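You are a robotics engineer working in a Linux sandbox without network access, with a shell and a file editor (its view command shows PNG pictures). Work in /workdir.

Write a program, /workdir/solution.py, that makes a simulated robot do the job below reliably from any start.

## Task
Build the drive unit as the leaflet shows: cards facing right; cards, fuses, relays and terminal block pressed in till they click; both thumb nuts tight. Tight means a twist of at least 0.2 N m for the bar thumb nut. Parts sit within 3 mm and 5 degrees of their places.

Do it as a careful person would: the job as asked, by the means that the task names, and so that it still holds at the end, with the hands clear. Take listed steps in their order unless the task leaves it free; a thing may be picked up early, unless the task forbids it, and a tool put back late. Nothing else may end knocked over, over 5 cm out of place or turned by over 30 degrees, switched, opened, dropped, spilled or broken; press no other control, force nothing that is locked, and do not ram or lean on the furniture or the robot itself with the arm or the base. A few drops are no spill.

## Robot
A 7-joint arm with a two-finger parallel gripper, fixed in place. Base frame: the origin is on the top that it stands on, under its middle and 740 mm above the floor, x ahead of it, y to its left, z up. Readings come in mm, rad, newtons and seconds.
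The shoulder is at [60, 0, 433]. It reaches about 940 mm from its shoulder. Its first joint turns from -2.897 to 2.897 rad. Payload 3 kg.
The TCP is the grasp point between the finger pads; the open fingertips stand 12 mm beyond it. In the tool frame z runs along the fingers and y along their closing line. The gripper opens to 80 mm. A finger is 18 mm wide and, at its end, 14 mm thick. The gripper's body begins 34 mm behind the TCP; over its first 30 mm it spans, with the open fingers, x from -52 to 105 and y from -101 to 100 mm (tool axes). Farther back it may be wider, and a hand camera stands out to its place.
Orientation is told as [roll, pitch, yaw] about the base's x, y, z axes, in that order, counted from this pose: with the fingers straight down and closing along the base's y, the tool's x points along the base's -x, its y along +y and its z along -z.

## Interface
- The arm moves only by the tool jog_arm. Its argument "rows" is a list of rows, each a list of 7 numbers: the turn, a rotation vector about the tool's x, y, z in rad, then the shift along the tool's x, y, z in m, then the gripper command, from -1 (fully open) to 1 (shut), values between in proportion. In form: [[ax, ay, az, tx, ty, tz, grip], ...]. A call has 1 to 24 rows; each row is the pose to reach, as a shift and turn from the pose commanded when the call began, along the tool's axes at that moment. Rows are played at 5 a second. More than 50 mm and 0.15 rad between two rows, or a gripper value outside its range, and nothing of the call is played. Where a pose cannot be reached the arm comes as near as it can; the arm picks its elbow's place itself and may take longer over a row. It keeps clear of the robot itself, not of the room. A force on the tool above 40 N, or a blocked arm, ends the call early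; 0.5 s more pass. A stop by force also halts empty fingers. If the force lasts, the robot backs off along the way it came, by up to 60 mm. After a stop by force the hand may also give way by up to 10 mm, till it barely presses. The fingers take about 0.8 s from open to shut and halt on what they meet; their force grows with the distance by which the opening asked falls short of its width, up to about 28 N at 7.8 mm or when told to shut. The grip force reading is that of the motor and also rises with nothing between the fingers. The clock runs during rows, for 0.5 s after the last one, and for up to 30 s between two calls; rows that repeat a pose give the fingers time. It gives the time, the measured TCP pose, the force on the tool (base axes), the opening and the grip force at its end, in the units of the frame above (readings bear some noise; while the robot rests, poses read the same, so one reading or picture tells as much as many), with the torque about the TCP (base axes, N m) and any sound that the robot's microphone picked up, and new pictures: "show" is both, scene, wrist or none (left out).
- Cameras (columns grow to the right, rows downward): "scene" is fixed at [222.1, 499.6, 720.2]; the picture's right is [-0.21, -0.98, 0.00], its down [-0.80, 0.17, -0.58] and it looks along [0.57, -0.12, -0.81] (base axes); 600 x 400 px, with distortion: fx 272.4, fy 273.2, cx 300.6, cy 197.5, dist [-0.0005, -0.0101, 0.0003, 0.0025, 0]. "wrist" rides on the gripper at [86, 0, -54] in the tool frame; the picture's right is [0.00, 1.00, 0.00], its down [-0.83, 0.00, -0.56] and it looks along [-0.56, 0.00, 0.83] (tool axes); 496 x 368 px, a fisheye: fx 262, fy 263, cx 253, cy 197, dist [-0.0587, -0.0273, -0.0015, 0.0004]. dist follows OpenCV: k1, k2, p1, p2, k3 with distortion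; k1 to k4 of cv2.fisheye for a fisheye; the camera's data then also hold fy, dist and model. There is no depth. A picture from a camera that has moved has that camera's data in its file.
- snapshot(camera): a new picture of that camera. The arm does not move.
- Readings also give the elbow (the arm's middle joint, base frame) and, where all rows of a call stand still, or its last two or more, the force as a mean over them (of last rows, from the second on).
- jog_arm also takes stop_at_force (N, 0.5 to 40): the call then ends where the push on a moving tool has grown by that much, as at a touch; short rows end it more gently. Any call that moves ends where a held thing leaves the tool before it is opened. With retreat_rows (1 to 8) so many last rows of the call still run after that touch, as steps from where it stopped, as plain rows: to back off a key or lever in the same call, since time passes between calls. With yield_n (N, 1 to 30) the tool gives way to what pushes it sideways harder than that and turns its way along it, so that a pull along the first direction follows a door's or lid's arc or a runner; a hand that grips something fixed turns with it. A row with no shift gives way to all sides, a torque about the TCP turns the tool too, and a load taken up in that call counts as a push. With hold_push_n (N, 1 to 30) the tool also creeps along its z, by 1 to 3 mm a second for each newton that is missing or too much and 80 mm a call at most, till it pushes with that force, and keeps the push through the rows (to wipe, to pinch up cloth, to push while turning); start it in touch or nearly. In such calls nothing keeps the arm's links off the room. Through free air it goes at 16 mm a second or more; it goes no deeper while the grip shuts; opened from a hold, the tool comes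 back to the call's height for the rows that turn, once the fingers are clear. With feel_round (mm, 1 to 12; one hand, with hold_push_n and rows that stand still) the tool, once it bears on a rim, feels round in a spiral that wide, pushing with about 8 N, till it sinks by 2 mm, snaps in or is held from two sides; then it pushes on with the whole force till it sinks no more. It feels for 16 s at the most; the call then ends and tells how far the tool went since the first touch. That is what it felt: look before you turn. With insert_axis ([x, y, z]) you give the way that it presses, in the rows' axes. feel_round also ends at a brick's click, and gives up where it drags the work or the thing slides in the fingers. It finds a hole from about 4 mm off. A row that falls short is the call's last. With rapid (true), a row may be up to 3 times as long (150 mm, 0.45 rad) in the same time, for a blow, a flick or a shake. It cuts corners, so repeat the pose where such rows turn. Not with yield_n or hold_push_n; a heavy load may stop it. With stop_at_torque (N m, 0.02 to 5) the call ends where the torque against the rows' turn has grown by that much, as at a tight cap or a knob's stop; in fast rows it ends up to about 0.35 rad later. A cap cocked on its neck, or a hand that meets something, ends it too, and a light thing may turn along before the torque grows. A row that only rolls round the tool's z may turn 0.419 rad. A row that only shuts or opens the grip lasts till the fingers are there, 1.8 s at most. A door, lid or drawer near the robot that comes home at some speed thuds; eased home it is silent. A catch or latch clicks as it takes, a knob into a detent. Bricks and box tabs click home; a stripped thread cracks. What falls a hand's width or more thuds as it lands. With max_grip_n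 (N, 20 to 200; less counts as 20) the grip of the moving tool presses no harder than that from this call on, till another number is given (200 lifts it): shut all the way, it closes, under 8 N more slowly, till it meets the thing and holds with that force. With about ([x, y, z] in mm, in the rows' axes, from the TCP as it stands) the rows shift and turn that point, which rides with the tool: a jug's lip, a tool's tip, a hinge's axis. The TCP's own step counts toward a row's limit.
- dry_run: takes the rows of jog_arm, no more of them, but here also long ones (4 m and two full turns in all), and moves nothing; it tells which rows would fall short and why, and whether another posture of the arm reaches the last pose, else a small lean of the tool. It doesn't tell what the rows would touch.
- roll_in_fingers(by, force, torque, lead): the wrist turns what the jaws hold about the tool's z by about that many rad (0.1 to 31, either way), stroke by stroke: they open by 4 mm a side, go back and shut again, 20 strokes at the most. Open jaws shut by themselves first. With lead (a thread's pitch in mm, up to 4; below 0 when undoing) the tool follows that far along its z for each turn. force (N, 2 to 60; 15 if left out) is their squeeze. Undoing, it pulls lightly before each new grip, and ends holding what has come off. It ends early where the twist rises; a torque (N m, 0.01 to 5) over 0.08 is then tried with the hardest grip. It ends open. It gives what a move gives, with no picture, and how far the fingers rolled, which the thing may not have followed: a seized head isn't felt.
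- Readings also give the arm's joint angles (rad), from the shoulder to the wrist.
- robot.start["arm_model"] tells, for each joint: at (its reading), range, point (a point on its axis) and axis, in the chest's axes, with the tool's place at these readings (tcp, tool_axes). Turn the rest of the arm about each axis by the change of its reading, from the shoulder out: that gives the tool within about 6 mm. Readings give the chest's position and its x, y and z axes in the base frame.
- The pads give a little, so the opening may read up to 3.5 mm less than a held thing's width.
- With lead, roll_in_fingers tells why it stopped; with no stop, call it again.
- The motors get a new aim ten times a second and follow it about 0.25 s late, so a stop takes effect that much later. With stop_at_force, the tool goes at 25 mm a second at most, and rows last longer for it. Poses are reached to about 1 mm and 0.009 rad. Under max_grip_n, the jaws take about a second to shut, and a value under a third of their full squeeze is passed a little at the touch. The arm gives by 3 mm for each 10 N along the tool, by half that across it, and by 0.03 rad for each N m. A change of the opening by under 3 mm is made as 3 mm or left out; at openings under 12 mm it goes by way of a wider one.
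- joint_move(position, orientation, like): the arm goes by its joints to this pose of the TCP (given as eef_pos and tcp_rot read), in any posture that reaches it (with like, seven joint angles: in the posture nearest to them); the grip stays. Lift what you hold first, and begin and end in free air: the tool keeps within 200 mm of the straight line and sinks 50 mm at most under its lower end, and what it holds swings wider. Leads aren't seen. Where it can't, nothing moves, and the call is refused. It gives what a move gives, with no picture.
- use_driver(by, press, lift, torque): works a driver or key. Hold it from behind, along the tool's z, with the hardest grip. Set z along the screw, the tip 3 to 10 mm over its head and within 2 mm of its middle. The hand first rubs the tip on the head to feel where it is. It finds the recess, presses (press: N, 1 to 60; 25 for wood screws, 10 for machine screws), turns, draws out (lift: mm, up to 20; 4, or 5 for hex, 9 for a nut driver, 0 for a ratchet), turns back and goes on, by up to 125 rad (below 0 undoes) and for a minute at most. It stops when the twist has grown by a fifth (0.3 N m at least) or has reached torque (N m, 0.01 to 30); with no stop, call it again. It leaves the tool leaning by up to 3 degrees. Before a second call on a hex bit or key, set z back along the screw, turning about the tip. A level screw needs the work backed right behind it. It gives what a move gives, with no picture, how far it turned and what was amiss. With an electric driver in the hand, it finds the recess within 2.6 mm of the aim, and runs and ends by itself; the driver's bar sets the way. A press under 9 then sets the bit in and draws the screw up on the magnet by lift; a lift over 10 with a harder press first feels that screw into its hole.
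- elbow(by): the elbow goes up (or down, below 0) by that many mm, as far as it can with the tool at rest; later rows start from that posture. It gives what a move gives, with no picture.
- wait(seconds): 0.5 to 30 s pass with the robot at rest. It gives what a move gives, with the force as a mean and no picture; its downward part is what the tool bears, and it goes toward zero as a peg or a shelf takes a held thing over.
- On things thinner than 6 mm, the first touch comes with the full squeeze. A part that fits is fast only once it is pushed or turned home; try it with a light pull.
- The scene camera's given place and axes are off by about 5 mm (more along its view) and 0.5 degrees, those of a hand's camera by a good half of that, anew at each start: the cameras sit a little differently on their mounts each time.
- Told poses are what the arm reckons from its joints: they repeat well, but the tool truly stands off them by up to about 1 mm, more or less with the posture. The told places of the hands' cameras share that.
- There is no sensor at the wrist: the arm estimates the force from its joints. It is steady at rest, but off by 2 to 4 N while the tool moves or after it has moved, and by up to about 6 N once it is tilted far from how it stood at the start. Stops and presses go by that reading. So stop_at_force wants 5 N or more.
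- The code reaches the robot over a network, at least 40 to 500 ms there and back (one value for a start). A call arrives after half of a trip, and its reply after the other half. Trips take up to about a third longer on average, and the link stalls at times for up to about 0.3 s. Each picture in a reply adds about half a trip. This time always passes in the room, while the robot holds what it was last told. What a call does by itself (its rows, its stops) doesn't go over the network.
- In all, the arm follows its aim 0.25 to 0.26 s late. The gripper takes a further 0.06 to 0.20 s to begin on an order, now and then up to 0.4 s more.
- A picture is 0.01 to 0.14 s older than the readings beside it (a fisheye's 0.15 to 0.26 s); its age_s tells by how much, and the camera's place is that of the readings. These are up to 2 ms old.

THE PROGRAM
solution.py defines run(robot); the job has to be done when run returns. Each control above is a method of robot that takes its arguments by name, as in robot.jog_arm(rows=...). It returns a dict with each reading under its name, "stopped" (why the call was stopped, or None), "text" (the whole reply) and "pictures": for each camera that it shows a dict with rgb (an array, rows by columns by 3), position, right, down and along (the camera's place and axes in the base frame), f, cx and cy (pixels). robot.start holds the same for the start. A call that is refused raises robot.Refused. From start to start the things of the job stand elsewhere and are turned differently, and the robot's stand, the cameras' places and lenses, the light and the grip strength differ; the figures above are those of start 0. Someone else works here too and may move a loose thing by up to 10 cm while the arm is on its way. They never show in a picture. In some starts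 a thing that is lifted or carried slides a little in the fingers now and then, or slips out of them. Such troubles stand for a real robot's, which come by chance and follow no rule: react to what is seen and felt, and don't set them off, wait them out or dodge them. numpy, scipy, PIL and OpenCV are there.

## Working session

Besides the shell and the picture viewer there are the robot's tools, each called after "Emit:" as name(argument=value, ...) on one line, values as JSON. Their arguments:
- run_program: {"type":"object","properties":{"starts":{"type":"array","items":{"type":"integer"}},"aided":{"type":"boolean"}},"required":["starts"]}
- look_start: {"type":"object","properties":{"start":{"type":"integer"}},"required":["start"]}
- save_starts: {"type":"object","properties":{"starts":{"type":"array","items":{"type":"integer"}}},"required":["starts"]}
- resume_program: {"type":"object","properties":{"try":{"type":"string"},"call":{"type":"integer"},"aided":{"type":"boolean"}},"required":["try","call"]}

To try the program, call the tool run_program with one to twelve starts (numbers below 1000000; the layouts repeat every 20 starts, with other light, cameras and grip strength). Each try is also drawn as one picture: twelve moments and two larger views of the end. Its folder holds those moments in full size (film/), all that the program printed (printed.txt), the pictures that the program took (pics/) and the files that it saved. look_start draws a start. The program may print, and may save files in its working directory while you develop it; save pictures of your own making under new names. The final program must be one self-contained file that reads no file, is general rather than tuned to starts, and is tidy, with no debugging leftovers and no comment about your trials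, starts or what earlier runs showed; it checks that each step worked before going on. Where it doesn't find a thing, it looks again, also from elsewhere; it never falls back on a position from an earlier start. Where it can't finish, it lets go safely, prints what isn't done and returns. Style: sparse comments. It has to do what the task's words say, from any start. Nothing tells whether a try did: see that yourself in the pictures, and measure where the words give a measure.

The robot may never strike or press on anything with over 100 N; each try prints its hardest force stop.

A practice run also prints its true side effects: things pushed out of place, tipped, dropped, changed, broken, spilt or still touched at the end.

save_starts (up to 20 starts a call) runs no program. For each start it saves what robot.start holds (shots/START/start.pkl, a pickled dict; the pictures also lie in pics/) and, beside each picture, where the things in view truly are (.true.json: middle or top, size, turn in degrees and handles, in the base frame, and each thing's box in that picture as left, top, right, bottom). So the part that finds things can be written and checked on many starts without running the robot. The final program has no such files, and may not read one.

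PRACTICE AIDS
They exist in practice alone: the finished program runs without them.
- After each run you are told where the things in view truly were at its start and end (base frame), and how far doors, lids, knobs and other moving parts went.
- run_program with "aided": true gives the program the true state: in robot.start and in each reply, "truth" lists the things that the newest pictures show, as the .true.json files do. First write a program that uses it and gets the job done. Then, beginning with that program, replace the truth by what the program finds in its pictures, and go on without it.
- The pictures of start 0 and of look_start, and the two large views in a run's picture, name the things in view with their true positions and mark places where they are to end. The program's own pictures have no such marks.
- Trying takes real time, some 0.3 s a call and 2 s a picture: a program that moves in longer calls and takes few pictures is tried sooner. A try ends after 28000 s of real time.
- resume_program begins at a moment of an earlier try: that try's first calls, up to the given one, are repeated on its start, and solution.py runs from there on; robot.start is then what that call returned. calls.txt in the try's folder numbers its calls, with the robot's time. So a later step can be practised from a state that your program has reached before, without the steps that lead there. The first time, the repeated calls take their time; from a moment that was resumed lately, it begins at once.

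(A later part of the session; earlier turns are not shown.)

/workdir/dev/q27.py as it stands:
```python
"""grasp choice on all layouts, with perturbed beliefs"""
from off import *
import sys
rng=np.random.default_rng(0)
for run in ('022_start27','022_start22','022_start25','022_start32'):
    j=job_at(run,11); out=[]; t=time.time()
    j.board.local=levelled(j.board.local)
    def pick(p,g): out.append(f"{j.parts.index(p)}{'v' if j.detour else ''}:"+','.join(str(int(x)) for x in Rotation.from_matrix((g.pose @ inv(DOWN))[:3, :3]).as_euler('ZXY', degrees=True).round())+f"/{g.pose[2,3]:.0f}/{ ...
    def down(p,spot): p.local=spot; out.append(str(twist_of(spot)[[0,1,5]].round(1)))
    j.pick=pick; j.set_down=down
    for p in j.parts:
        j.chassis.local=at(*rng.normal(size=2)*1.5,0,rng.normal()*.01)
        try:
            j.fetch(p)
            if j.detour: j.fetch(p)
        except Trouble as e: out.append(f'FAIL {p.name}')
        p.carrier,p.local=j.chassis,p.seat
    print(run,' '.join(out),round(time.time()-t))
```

```bash
cd /workdir/dev; cat arm.py plan.py
```

```text
# ---------------------------------------------------------------- the arm

class Trouble(Exception):
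    """A step did not go as planned; looking and trying again may mend it."""


def bearing_of(point):
    """The direction of a point from the shoulder."""
    return np.arctan2(point[1], point[0] - 60)


def unfolded(pose):
    """A tool pose as position, lean from straight down, and yaw within the last joint's range."""
    axis = np.cross((0, 0, -1), pose[:3, 2])
    lean = axis * np.arccos(np.clip(-pose[2, 2], -1, 1)) / (np.linalg.norm(axis) + 1e-12)
    level = frame(turn=-lean) @ pose @ DOWN
    middle = bearing_of(pose[:, 3]) + np.pi / 4
    return np.r_[pose[:3, 3], lean, middle + (np.arctan2(level[1, 0], level[0, 0]) - middle + np.pi) % (2 * np.pi) - np.pi]


def folded(values):
    return frame(values[:3], values[3:6]) @ at(yaw=values[6]) @ DOWN


def between(start, goal, step, turn):
    a, b = unfolded(start), unfolded(goal)
    count = int(max(np.linalg.norm((b - a)[:3]) / step, np.linalg.norm((b - a)[3:6]) / turn + abs(b - a)[6] / turn))
    return [folded(values) for values in np.linspace(a, b, count + 2)]


class Arm:
    def __init__(self, robot):
        self.robot, self.reply = robot, robot.start
        self.opening = self.reply['grip_width']
        self.clicked = False
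        model = self.reply['arm_model']
        chest = np.array(self.reply['chest position'])
        self.zero = np.array(model['at'])
        self.low, self.high = np.array(model['range']).T
        self.low[3:5], self.high[4] = (.7, -1.3), 1.3  # elbow not stretched, wrist not turned over
        self.axes = np.array(model['axis']) / np.linalg.norm(model['axis'], axis=1, keepdims=True)
        self.pivots = model['point'] + chest
        self.tool = frame(model['tcp'] + chest, Rotation.from_matrix(np.transpose(model['tool_axes'])).as_rotvec())

    @property
    def pose(self):
        return frame(self.reply['eef_pos'], Rotation.from_euler('xyz', self.reply['tcp_rot']).as_rotvec()) @ DOWN

    @property
    def push(self):
        return self.reply['ft_force'][2]

    @property
    def width(self):
        return self.reply['grip_width']

    @property
    def wrist(self):
        return self.reply['joint angles'][6]

    @property
    def grip(self):
        return float(np.clip(1 - self.opening / 40, -1, 1))

    def ask(self, control, **arguments):
        try:
            return getattr(self.robot, control)(**arguments)
        except self.robot.Refused as refusal:
            raise Trouble(f'a move was refused ({refusal})') from None

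    def call(self, control, **arguments):
        self.reply = self.ask(control, **arguments)
        self.clicked |= 'snap' in self.reply['text'] or 'click' in self.reply['text']
        stopped = self.reply['stopped'] or ''
        if 'left the tool' in stopped:
            raise Trouble('it slipped out of the fingers')
        if 'passed its limit' in stopped or 'blocked' in stopped:
            raise Trouble('the hand met something')
        return self.reply

    def forward(self, joints):
        """Tool poses and Jacobians (lengths in units of 300 mm) for rows of joint angles."""
        T, axes, pivots = np.tile(np.eye(4), (len(joints), 1, 1)), [], []
        for axis, pivot, angles in zip(self.axes, self.pivots, (joints - self.zero).T):
            axes.append(T[:, :3, :3] @ axis)
            pivots.append(T[:, :3, :3] @ pivot + T[:, :3, 3])
            turn = np.tile(np.eye(4), (len(joints), 1, 1))
            turn[:, :3, :3] = Rotation.from_rotvec(np.outer(angles, axis)).as_matrix()
            turn[:, :3, 3] = pivot - turn[:, :3, :3] @ pivot
            T = T @ turn
        T = T @ self.tool
        return T, np.concatenate([np.cross(axes, T[:, :3, 3] - pivots) / 300, axes], 2).transpose(1, 2, 0)

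    def postures(self, goals):
        """Elbow-up joint angles for the goals, and how far they stay from a limit (below 0: out of reach)."""
        goals = np.array(goals)
        joints = np.tile((0, .3, 0, 2, 0, .8, 0), (len(goals), 1))
        joints[:, 0] = bearing_of(goals[:, :, 3].T)
        joints[:, 6] = joints[:, 0] - [unfolded(goal)[6] for goal in goals]
        unwound = np.pi - .2 - abs(joints[:, 6] + np.pi / 4)
        for k in range(30):
            T, J = self.forward(joints)
            miss = np.c_[(goals[:, :3, 3] - T[:, :3, 3]) / 300,
                         Rotation.from_matrix(goals[:, :3, :3] @ T[:, :3, :3].transpose(0, 2, 1)).as_rotvec()]
            ease = (joints * (0, 0, -.4, 0, -.1, 0, 0))[..., None] * (k < 24)
            Jt = J.transpose(0, 2, 1)
            step = (ease + Jt @ np.linalg.solve(J @ Jt + 1e-3 * np.eye(6), miss[..., None] - J @ ease))[..., 0]
            joints = np.clip(joints + step / np.maximum(1, abs(step).max(1, keepdims=True) / .4), self.low, self.high)
        margin = np.c_[joints - self.low, self.high - joints, unwound].min(1)
        return joints, np.where(np.linalg.norm(miss, axis=1) < .003, margin, -1)

    def rows(self, poses):
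        twists = [twist_of(inv(self.pose) @ pose) for pose in poses]
        return [[*twist[3:].tolist(), *(twist[:3] / 1000).tolist(), self.grip] for twist in twists]

    def can_follow(self, way):
        way = [way[k] for k in np.unique(np.linspace(0, len(way) - 1, 24).round().astype(int))]
        return 'every row is in reach' in self.ask('dry_run', rows=self.rows(way))['text']

    def follow(self, way, step=40, **options):
        """Goes through the poses; False if a touch ended the move first."""
        way = [pose for a, b in zip([self.pose] + way, way) for pose in between(a, b, step, .125)[1:]]
        for k in range(0, len(way), 24):
            reply = self.call('jog_arm', rows=self.rows(way[k:k + 24]), **options)
            if 'out of reach' in reply['text']:
                raise Trouble('a pose was out of reach')
            if reply['stopped']:
                return False
        return True

    def gently(self, goal, force=11, slack=0):
        """Goes slowly to the goal; False after a touch within the slack of it, while an earlier touch is trouble."""
        arrived = self.follow([goal], 10, stop_at_force=force)
        if not arrived and np.linalg.norm((goal - self.pose)[:3, 3]) > slack:
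            raise Trouble('the hand touched something')
        return arrived

    def shift(self, vector):
        self.follow([frame(vector) @ self.pose])

    def toward(self, goal):
        """A share of the way to the goal: the joints stick, and a full correction overshoots."""
        return self.pose @ moved(.35 * twist_of(inv(self.pose) @ goal))

    def settle(self, goal, tolerance, points=np.zeros((1, 3))):
        """Corrects till these points of the tool frame are where the goal puts them."""
        for _ in range(5):
            miss = abs(apply(goal, points) - apply(self.pose, points)).max(0)
            if (miss < (tolerance, tolerance, .9)).all():
                break
            self.follow([goal if miss.max() > 1.8 else self.toward(goal)])

    def roll(self, angle):
        """Turns the hand about its own axis; returns the twist that it then feels."""
        steps = np.linspace(0, angle, int(abs(angle) / .3) + 2)[1:].tolist()
        return self.call('jog_arm', rows=[[0, 0, step, 0, 0, 0, self.grip] for step in steps])['ft_torque'][2]

    def stay(self, **options):
        return self.call('jog_arm', rows=self.rows([self.pose]), **options)

    def jaws(self, opening):
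        if opening != self.opening:
            self.opening = opening
            self.stay()

    def astray(self):
        """How far the joints are from their usual posture for this pose."""
        return abs(self.postures([self.pose])[0] - self.reply['joint angles']).max()

    def unwind(self, goal):
        """Swings to the goal in the usual posture; for use in free air."""
        (joints,), (margin,) = self.postures([goal])
        if margin > 0:
            with contextlib.suppress(Trouble):
                self.call('joint_move', position=goal[:3, 3].tolist(), like=joints.tolist(),
                          orientation=Rotation.from_matrix((goal @ inv(DOWN))[:3, :3]).as_euler('xyz').tolist())

    def straighten(self):
        if self.astray() > .35:
            self.unwind(self.pose)


# ---------------------------------------------------------------- room for the hand

TIGHT = 4


class Relief:
    """The heights of things seen from above, in cells of 1 mm along the kit board's axes."""
    GAPS = (1, 2, 4, 7, 12)

    def __init__(self, board, things):
        self.to_cells = at(560, 380) @ inv(board.pose)
        self.heights = np.zeros((800, 1120), np.float32)
        shapes = [apply(self.to_cells @ thing.pose, solid.hull) for thing in things for solid in thing.solids]
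        for points in sorted(shapes, key=lambda points: points[:, 2].max()):
            outline = cv2.convexHull(np.rint(points[:, :2] * 8).astype(np.int32))
            cv2.fillConvexPoly(self.heights, outline, float(points[:, 2].max()), shift=3)

    def widened(self):
        return [cv2.dilate(self.heights, np.ones((2 * gap - 1,) * 2)) for gap in self.GAPS]

    def cells(self, points):
        x, y, z = np.moveaxis(apply(self.to_cells, points), -1, 0)
        return (np.clip(y + .5, 0, 799).astype(int), np.clip(x + .5, 0, 1119).astype(int)), z

    def room(self, tool, opening):
        """The gap that the hand keeps when it comes down to this pose; negative if it hits something."""
        points = hand_points(round(opening))
        cells, z = self.cells(apply(tool, points))
        tips = points[:, 2] > -6
        if (z <= self.widened[0][cells] + 1 + tips / 2).any():
            return -1
        return next(gap for gap, heights in zip(self.GAPS[::-1], self.widened[::-1])
                    if (tips | (z > heights[cells] + gap)).all())

    def opening(self, tool, width, play):
        """The width with as much of that play as there is room for."""
        return width + next((play for play in range(play, TIGHT, -1) if self.room(tool, width + play) > 0), TIGHT)

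    def bare(self, points):
        """Whether a thing with these points would rest on the board's floor with nothing close round it."""
        cells, z = self.cells(points)
        return self.widened[3][cells].max() < FLOOR + 3 and self.heights[cells][z < z.min() + 1].min() > FLOOR - 3

    def free_run(self, points, way):
        """How far the points can slide along a direction before more of them run into things."""
        lengths = np.arange(0, 125, 3)
        cells, z = self.cells(points + lengths[:, None, None] * way)
        hits = (z < self.heights[cells] - 2.5).sum(1)
        return lengths[np.cumsum(hits > np.minimum.accumulate(hits) + 1) == 0][-1]

    def settle(self, poses, hull):
        """Moves the poses up or down till the hull stands on its lowest points or, if nearer, lies across things."""
        cells, z = self.cells(hull @ poses[:, :3, :3].transpose(0, 2, 1) + poses[:, None, :3, 3])
        feet = z < z.min(1, keepdims=True) + 5
        ground = np.sort(np.where(feet, self.heights[cells], np.inf), 1)[np.arange(len(z)), feet.sum(1) // 2]
        standing, across = ground - z.min(1), (self.heights[cells] - z).max(1)
        poses[:, 2, 3] += np.where(abs(across) < abs(standing), across, standing)
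        return poses

    def route(self, start, goal, points):
        """Tool poses that take the points up, over whatever stands or may have been put between, and down."""
        way = between(start, goal, 24, .12)
        heights = []
        for pose in way:
            cells, z = self.cells(apply(pose, points))
            heights.append(pose[2, 3] + max((np.maximum(self.widened[-1][cells], 58) + 12 - z).max(), 0))
        count = np.arange(len(way))
        heights = (heights - 18 * abs(count - count[:, None])).max(1)
        heights = np.minimum(np.maximum.accumulate(heights), np.maximum.accumulate(heights[::-1])[::-1])
        return [raised(pose, height - pose[2, 3]) for pose, height in zip(way, heights)] + [goal]


def shell(x, y, z):
    """Points all over a box that may taper: x and y hold its bounds at the two ends in z."""
    sizes = [np.ptp(x), np.ptp(y), np.ptp(z)]
    unit = np.stack(np.meshgrid(*(np.linspace(0, 1, int(size / 4) + 2) for size in sizes)), -1).reshape(-1, 3)
    a, b, c = unit[((unit == 0) | (unit == 1)).any(1)].T

    def blend(ends, share):
        return ends[0] + (ends[1] - ends[0]) * share

    return np.c_[blend([blend(end, a) for end in x], c), blend([blend(end, b) for end in y], c), blend(z, c)]


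@functools.lru_cache(None)
def hand_points(opening):
    half = opening / 2
    finger = np.vstack([shell([(-9, 9), (-10.5, 10.5)], [(half, half + 14), (half, half + 27)], (12, -20)),
                        shell([(-10.5, 10.5)] * 2, [(half, half + 27)] * 2, (-20, -34))])
    return np.vstack([finger, finger * (1, -1, 1),
                      shell([(-16, 16), (-19, 19)], [(-96, 96), (-101, 101)], (-34, -39)),
                      shell([(-19, 19), (-24, 24)], [(-101, 101)] * 2, (-39, -62)),
                      shell([(-24, 24), (-32, 32)], [(-101, 101)] * 2, (-62, -100)),
                      shell([(-52, -24)] * 2, [(-17, 17)] * 2, (-44, -80)),
                      shell([(72, 105)] * 2, [(-24, 24)] * 2, (-47, -80)),
                      shell([(24, 72)] * 2, [(-14, 14)] * 2, (-66, -80)),
                      shell([(-45, 45)] * 2, [(-45, 45)] * 2, (-100, -200))])


@dataclass(eq=False)
class Grasp:
    pose: np.ndarray
    width: float


def holds_of(kind):
    """Where the fingers can close on a part: the pose, the width and a rank; some suit only a part that has fallen."""
    holds = [(at(z=kind.grip, yaw=np.radians(yaw)), width, rank * (len(kind.jaws) == 2))
             for rank, (yaw, width) in enumerate(kind.jaws)]
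    if kind.rest == 'floor':
        height = round(max(solid.hi[2] for solid in kind.solids))
        holds += [(frame((0, 0, height / 2), (side * np.pi / 2, 0, 0)), height, 0) for side in SIDES]
    if kind is AXIS:
        holds += [(frame((11.5, 0, 31.6), (0, np.pi / 2, 0)), 38, 6)]
    return holds


@functools.lru_cache(None)
def grasps(kind):
    """Ways to hold a part, as tool poses in its frame, and how awkward each is."""
    pitches = [side * pitch for pitch in (5, 10, 15, 22, 30, 36, 41, 46, 55, 65, 78, 90, 105, 120, 134) for side in SIDES]
    shorts = (0, 1.5, 3, 6)[:3 + (kind.bite > 7)]
    offsets = () if kind.round_about == 2 else (7, 14) if kind is FUSE else (7, 10) if kind.rest == 'holder' else (7,)
    asides = [0] + [side * offset for offset in offsets for side in (1, -1)]
    found = ledge_grasps() if kind.rest == 'holder' else {}
    for (hold, width, rank), back, pitch, roll in itertools.product(holds_of(kind), (0, 180), pitches + [0], kind.rolls):
        turn = Rotation.from_euler('ZXY', (back, roll, pitch), degrees=True).as_rotvec()
        for short, aside in itertools.product(shorts, asides):
            pose = hold @ frame(turn=turn) @ DOWN @ at(x=aside, z=kind.bite - short - 12)
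            points = apply(pose, hand_points(width + 6))
            underfoot = apply(pose, hand_points(width))[:, 2].min() < .8
            points = points[abs(points).max(1) < 110]
            if pinches(kind, pose) and not any(((points > solid.lo - 2) & (points < solid.hi + 2)).all(1).any()
                                               for solid in kind.solids if solid.axis is None):
                found[Grasp(pose, width)] = (abs(pitch) + abs(roll)) / 12 + short + 1.5 * abs(aside) + rank + 8 * underfoot
    return found


def ledge_grasps():
    """Ways to lift a card that lies flat: across the height of its handle, with a fingertip just over its face."""
    found = {}
    for face, back, pitch, aside in itertools.product(SIDES, (0, np.pi), np.linspace(-.7, .7, 9), range(-18, 19, 6)):
        hold = frame((1.7 * face, aside, 64.8), (0, face * np.pi / 2, 0)) @ at(yaw=back + np.pi / 2)
        corner = hold @ frame(turn=(0, pitch, 0)) @ at(x=-9 * np.sign(pitch), z=12) @ DOWN
        if abs(aside) < 18 or pitch:
            found[Grasp(corner, 14)] = 20 + 15 * abs(pitch) + abs(aside) / 4
    return found


def pinches(kind, pose):
    """Whether enough of the part lies between the pads."""
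    points = apply(pose, np.mgrid[-8:9:2, -2:3:2, -4:12:1].reshape(3, -1).T)
    return np.any([solid.contains(points) for solid in kind.solids], 0).sum() >= 36
```

```bash
cd /workdir/dev; export OMP_NUM_THREADS=1 OPENBLAS_NUM_THREADS=1; cat off.py | head -30; (time python3 q27.py) 2>&1 | tail -12
```

```text
from lib import *
class FakeRobot:
    Refused=RuntimeError
    def __init__(s,start): s.start=start
def job_at(run,n):
    """a Job with the beliefs of a run after call n; nothing moves"""
    j=Job(FakeRobot(pickle.load(open(f'/workdir/runs/{run}/start.pkl','rb'))))
    f=open(f'/workdir/runs/{run}/states.pkl','rb')
    with contextlib.suppress(EOFError):
        while True:
            st=pickle.load(f)
            if st['n']>n: break
    j.mount=st['mount']
    for t,(c,l) in zip(j.things,st['things']): t.carrier,t.local=(None if c is None else j.arm if c=='arm' else j.things[c]),l
    for p,fl in zip(j.parts,st['flags']): p.lost,p.leaning,p.blocked=fl
    j.arm.jaws=lambda o:None; j.arm.can_follow=lambda w:True
    return j
022_start27 0:0,8,0/17/10/6 1:0,8,-10/17/10/6 2:90,0,0/30/10/6 3:90,0,0/36/10/6 4:0,0,0/24/10/6 5:30,0,0/41/10/6 6:180,0,0/43/10/6 7:0,0,36/74/10/6 8:0,0,36/74/10/6 9:0,0,30/74/10/6 10:0,0,22/75/10/6 11:0,0,10/75/10/6 12:0,0,10/75/10/6 13:0,0,0/14/10/6 14:0,0,-15/16/10/6 15:0,0,-15/16/10/6 48
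022_start22 0:0,8,0/15/10/6 1:0,8,0/15/10/6 2:90,0,0/30/10/6 3:90,0,0/36/10/6 4:0,0,0/24/10/6 5:60,0,0/41/10/6 6:180,0,0/43/10/6 7:0,0,36/74/10/6 8:0,0,36/74/10/6 9:0,0,30/74/10/6 10:0,0,22/75/10/6 11:0,0,10/75/10/6 12:0,0,22/75/10/6 13:0,0,0/14/10/6 14:150,0,15/16/10/6 15:0,0,-10/16/10/6 17
022_start25 0:0,8,0/17/10/6 1:0,8,-10/17/10/6 2:90,0,0/30/10/6 3:90,0,0/36/10/6 4:0,0,0/24/10/6 5:60,0,0/41/10/6 6:180,0,0/43/10/6 7:0,0,30/74/10/6 8:0,0,30/74/10/6 9:0,0,5/75/10/6 10:0,0,15/75/10/6 11:0,0,10/75/10/6 12:0,0,10/75/10/6 13:0,0,0/14/10/6 14:150,0,15/16/10/6 15:0,0,-10/16/10/6 18
022_start32 0:0,8,0/17/10/6 1:0,8,-10/17/10/6 2:90,0,0/30/10/6 3:90,0,0/36/10/6 4:0,0,0/24/10/6 5:30,0,0/41/10/6 6:180,0,0/43/10/6 7:0,0,30/74/10/6 8:0,0,30/74/10/6 9:0,0,30/74/10/6 10:0,0,15/75/10/6 11:0,0,10/75/10/6 12:0,0,5/75/10/6 13:0,2,0/15/10/6 14:-30,0,-15/16/10/6 15:0,0,-15/16/10/6 18

real	1m41.077s
user	1m38.545s
sys	0m2.460s
```

```bash
cd /workdir/dev; cat x10.py; cat build.py; sed -n 275,362p job.py
```

```text
# drop each listed part once, early in its carry
_align, _inst2 = Job.align, Job.install
_done = set()
def align(j, part, base, place, entry):
    k = j.parts.index(part); a = j.arm
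    if k in DROPS and k not in _done:
        _done.add(k)
        way = j.route(j.relief(part), a.pose, base.pose @ place @ at(z=entry + 50) @ inv(part.local), part, j.grasp)
        way = [pose for p, q in zip([a.pose] + way, way) for pose in between(p, q, 40, .125)[1:]]
        far = [np.linalg.norm((p - a.pose)[:2, 3]) for p in way]
        n = min(int(np.searchsorted(np.maximum.accumulate(far), DROPS[k] - 20)), len(way) - 3, 18)
        rows = a.rows(way[:n + 4])
        for r in rows[n:]: r[6] = 1 - (j.grasp.width + 8) / 40
        with contextlib.suppress(Trouble): a.call('jog_arm', rows=rows)
        a.stay(); a.opening = 0; a.stay(); print(f'DROP {k} {part.name} at row {n} of {len(way)} far {far[n]:.0f}')
        raise Trouble('it slipped out of the fingers')
    return _align(j, part, base, place, entry)
def install2(j, part):
    k = j.parts.index(part)
    if k > max(DROPS): return True
    r = _inst2(j, part)
    if not r and k not in _failed: _failed.add(k); return False
    return True
_failed = set()
Job.align, Job.install = align, install2
_run2 = run
def run(robot):
    global DROPS
    import zlib
    r = np.random.default_rng(zlib.crc32(robot.start['pictures']['scene']['rgb'].tobytes()))
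    ks = [*r.choice([0, 1, 2, 3, 4, 5, 6, 13, 14], 2, replace=False), *(7 + r.choice(6, 2, replace=False))]
    DROPS = {int(k): r.uniform(0, 100) for k in ks}
    _run2(robot)
import sys,os
D=os.path.dirname(os.path.abspath(__file__))
a=dict(x.split('=') for x in sys.argv[1:] if '=' in x)
s=''.join(open(f'{D}/{f}.py').read() for f in ('core','model','eyes','arm','plan','job'))
s=''.join(l for l in s.splitlines(True) if 'compare.last' not in l)
if 'final' in sys.argv: s=''.join(l for l in s.splitlines(True) if not l.lstrip().startswith('DEBUG('))
else: s=s.replace('DEBUG(','print(')
if 'final' not in sys.argv:
    s+=f"\n\nONLY = {a.get('only','None')}\nRESUME = {(('/workdir/runs/'+a['resume'].split(':')[0], int(a['resume'].split(':')[1])) if 'resume' in a else None)!r}\n"+open(f'{D}/devwrap.py').read()
    if 'extra' in a: s+=open(f"{D}/{a['extra']}").read()
compile(s,'solution.py','exec'); open(f'{D}/../solution.py','w').write(s); print(len(s.splitlines()),'lines')
            before, after = support(view, self.others(part), part, [steady, part.pose])
            if after > max(before + .02, .1):
                return
        part.pose, doubt.expected = steady, expected

    def shoves(self, part):
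        """Shifts along the board after which there is room to take the part, the most promising first."""
        relief, every = self.relief(part), grasps(part.kind)
        steep = [grasp for grasp in sorted(every, key=every.get) if (part.pose @ grasp.pose)[2, 2] < -.8]
        sample = {grasp: every[grasp] for grasp in steep[:240:1 + min(len(steep), 240) // 80]}
        points, found = apply(part.pose, np.vstack([surface(part)[0], part.hull])), []
        for angle in np.arange(16) * np.pi / 8:
            way = (self.board.pose @ at(yaw=angle))[:3, 0]
            free = relief.free_run(points, way)
            for length in {min(length, free) for length in (20, 35, 55, 80, 110)} if free > 9 else ():
                x, y, _ = apply(inv(self.board.pose), part.centre + length * way)
                costs = list(self.usable(relief, frame(length * way) @ part.pose, sample, 14).values())
                if costs and abs(x) < 335 and abs(y + 12) < 135:
                    found.append((min(costs) / 4 - np.log(len(costs)) + length / 40, way, length))
        return [shove[1:] for shove in sorted(found, key=lambda shove: shove[0])]

    def pusher(self, part, way, length):
        """A pose and an opening with which a finger can come down behind the part and push it that far, or None."""
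        relief, beside = self.relief(part), self.relief()
        foot = apply(part.pose, part.hull)[:, 2].min()
        leans = [(0, 0)] + [side * np.array(lean) for lean in ((0, .2), (.2, 0), (0, .45)) for side in SIDES]
        behind = at(*part.centre[:2], 0, np.arctan2(way[1], way[0]))
        for lean, aside, lift, opening, skew, yaw in itertools.product(
                leans, (0, 9, -9, 20, -20), (8, 4, 30), (80, 0), (0, .2, -.2), EIGHTHS[::2]):
            hand = behind @ at(y=aside, yaw=yaw + skew) @ frame(turn=(*lean, 0)) @ DOWN @ at(z=-12)
            hand = raised(hand, foot + lift - apply(hand, hand_points(opening))[:, 2].min())
            for start in (frame(-back * way) @ hand for back in range(0, 120, 3)):
                if beside.room(start, opening) > 0 and beside.room(frame(2 * way) @ start, opening) > 0:
                    track = [frame(step * way) @ start for step in np.linspace(-2, length + 4, 12)]
                    if (beside.room(raised(frame(9 * way) @ start, 4), opening) < 0
                            and all(relief.room(pose, opening) > 0 for pose in track)
                            and self.arm.postures(track + [raised(pose, 40) for pose in track])[1].min() > .02
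                            and self.arm.can_follow(self.route(beside, self.arm.pose, start)[::2] + track[::4])):
                        return start, opening
                    break
        return None

    def shove(self, part):
        """Pushes a part that the hand has no room to take to where it has; False if it cannot be."""
        for way, length in self.shoves(part)[:12]:
            pusher = self.pusher(part, way, length)
            if pusher:
                start, opening = pusher
                self.arm.jaws(opening)
                self.go(raised(start, 35))
                self.arm.settle(raised(start, 35), 1.8)
                self.lose(part)
                self.arm.gently(start, slack=4)
                self.arm.follow([frame((length + 4) * way) @ start], 10, stop_at_force=10)
                part.pose = frame(self.arm.pose[:3, 3] - start[:3, 3]) @ part.pose
                self.arm.shift(-3 * way)
                self.recover(part)
                return True
        return False

    # ------------------------------------------------------------ placing

    def align(self, part, base, place, entry):
        """Brings the held part to just over its place, by what the camera sees of both."""
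        heights = apply(place, part.hull)[:, 2]
        feet = part.hull[heights < heights.min() + 1]

        def over(height):
            return base.pose @ raised(place, height) @ inv(part.local)

        self.go(over(entry + 50))
        self.arm.gently(over(entry + 14))
        for attempt in range(5):
            aimed = over(entry + 3)
            self.track(part, base, self.look())
            held = apply(part.local, feet)
            self.arm.settle(over(entry + 3), .5 if attempt else 1.8, held)
            if attempt and abs(apply(over(entry + 3), held) - apply(aimed, held))[:, :2].max() < .8:
                return

    def lower(self, part, base, place, entry, catch=0):
        """Lowers the held part in short steps till it clicks or bears on something; returns the height left."""
        def left():
            return (inv(base.pose) @ part.pose - place)[2, 3]

        up, rest = base.pose[:3, 2], self.arm.push
        for _ in range(70):
            height, load = left(), self.arm.push - rest
```

```bash
cd /workdir/runs; for d in 039_*; do echo "== $d: $(grep -h -E 'DROP|no way|not found|Stopped|built' $d/printed.txt | sed -e 's/ at row.*//' | uniq -c | awk '{$1=$1};1' | tr '\n' ';' | cut -c1-330)"; done
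```

```text
== 039_start80: 1 [145] DROP 4 terminal block;1 [199] DROP 5 capacitor;1 [290] DROP 7 processor card;1 [302] processor card: there is no way to take it;1 [315] processor card: there is no way to take it;1 [318] axis card: there is no way to take it;1 [336] axis card: there is no way to take it;1 [454] DROP 12 axis card;1 [475] axis card: there 
== 039_start81: 1 [199] DROP 5 capacitor;1 [211] capacitor: there is no way to take it;1 [222] capacitor: there is no way to take it;1 [268] DROP 7 processor card;1 [304] processor card: it was not found;1 [324] processor card: it was not found;1 [448] DROP 11 axis card;1 [644] capacitor: there is no way to take it;1 [655] capacitor: there is n
== 039_start82: 1 [48] DROP 1 fuse;1 [241] DROP 7 processor card;1 [253] processor card: there is no way to take it;1 [264] processor card: there is no way to take it;1 [313] axis card: there is no way to take it;1 [338] axis card: there is no way to take it;1 [520] processor card: there is no way to take it;1 [533] processor card: there is no 
== 039_start83: 1 [83] DROP 2 relay;1 [276] DROP 4 terminal block;1 [422] DROP 8 axis card;1 [434] axis card: there is no way to take it;1 [447] axis card: there is no way to take it;1 [537] DROP 11 axis card;1 [1268] The drive unit is built.;
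== 039_start84: 1 [169] DROP 3 relay;1 [315] DROP 7 processor card;1 [527] DROP 12 axis card;1 [680] DROP 14 thumb nut;1 [772] The drive unit is built.;
== 039_start85: 1 [79] DROP 2 relay;1 [91] relay: there is no way to take it;1 [102] relay: there is no way to take it;1 [280] DROP 8 axis card;1 [292] axis card: there is no way to take it;1 [303] axis card: there is no way to take it;1 [427] DROP 12 axis card;1 [544] relay: there is no way to take it;1 [555] relay: there is no way to take it;
== 039_start86: 1 [23] DROP 0 fuse;1 [247] DROP 6 fan;1 [351] DROP 8 axis card;1 [837] DROP 12 axis card;1 [980] The drive unit is built.;
== 039_start87: 1 [54] DROP 1 fuse;1 [133] DROP 3 relay;1 [295] DROP 7 processor card;1 [351] DROP 8 axis card;1 [363] axis card: there is no way to take it;1 [376] axis card: there is no way to take it;1 [388] axis card: there is no way to take it;1 [399] axis card: there is no way to take it;1 [403] The drive unit is built.;
== 039_start88: 1 [24] DROP 0 fuse;1 [76] DROP 1 fuse;1 [399] DROP 10 axis card;1 [411] axis card: there is no way to take it;1 [422] axis card: there is no way to take it;1 [438] DROP 11 axis card;1 [450] axis card: there is no way to take it;1 [461] axis card: there is no way to take it;1 [474] axis card: there is no way to take it;1 [485] ax
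== 039_start90: 1 [392] DROP 10 axis card;1 [512] DROP 12 axis card;1 [524] axis card: there is no way to take it;1 [941] DROP 13 clamp bar;1 [953] clamp bar: there is no way to take it;1 [964] clamp bar: there is no way to take it;1 [977] clamp bar: there is no way to take it;1 [988] clamp bar: there is no way to take it;1 [1028] DROP 14 thumb
== 039_start92: 1 [77] DROP 2 relay;1 [159] DROP 4 terminal block;1 [311] DROP 8 axis card;1 [323] axis card: there is no way to take it;1 [334] axis card: there is no way to take it;1 [424] DROP 11 axis card;1 [550] The drive unit is built.;
== 039_start94: 1 [23] DROP 0 fuse;1 [235] DROP 5 capacitor;1 [362] DROP 8 axis card;1 [537] DROP 12 axis card;1 [644] The drive unit is built.;
```

```bash
cd /workdir/dev; python3 build.py extra=x10.py; cd ..; python3 -c "import solution"
```

```text
1898 lines
```

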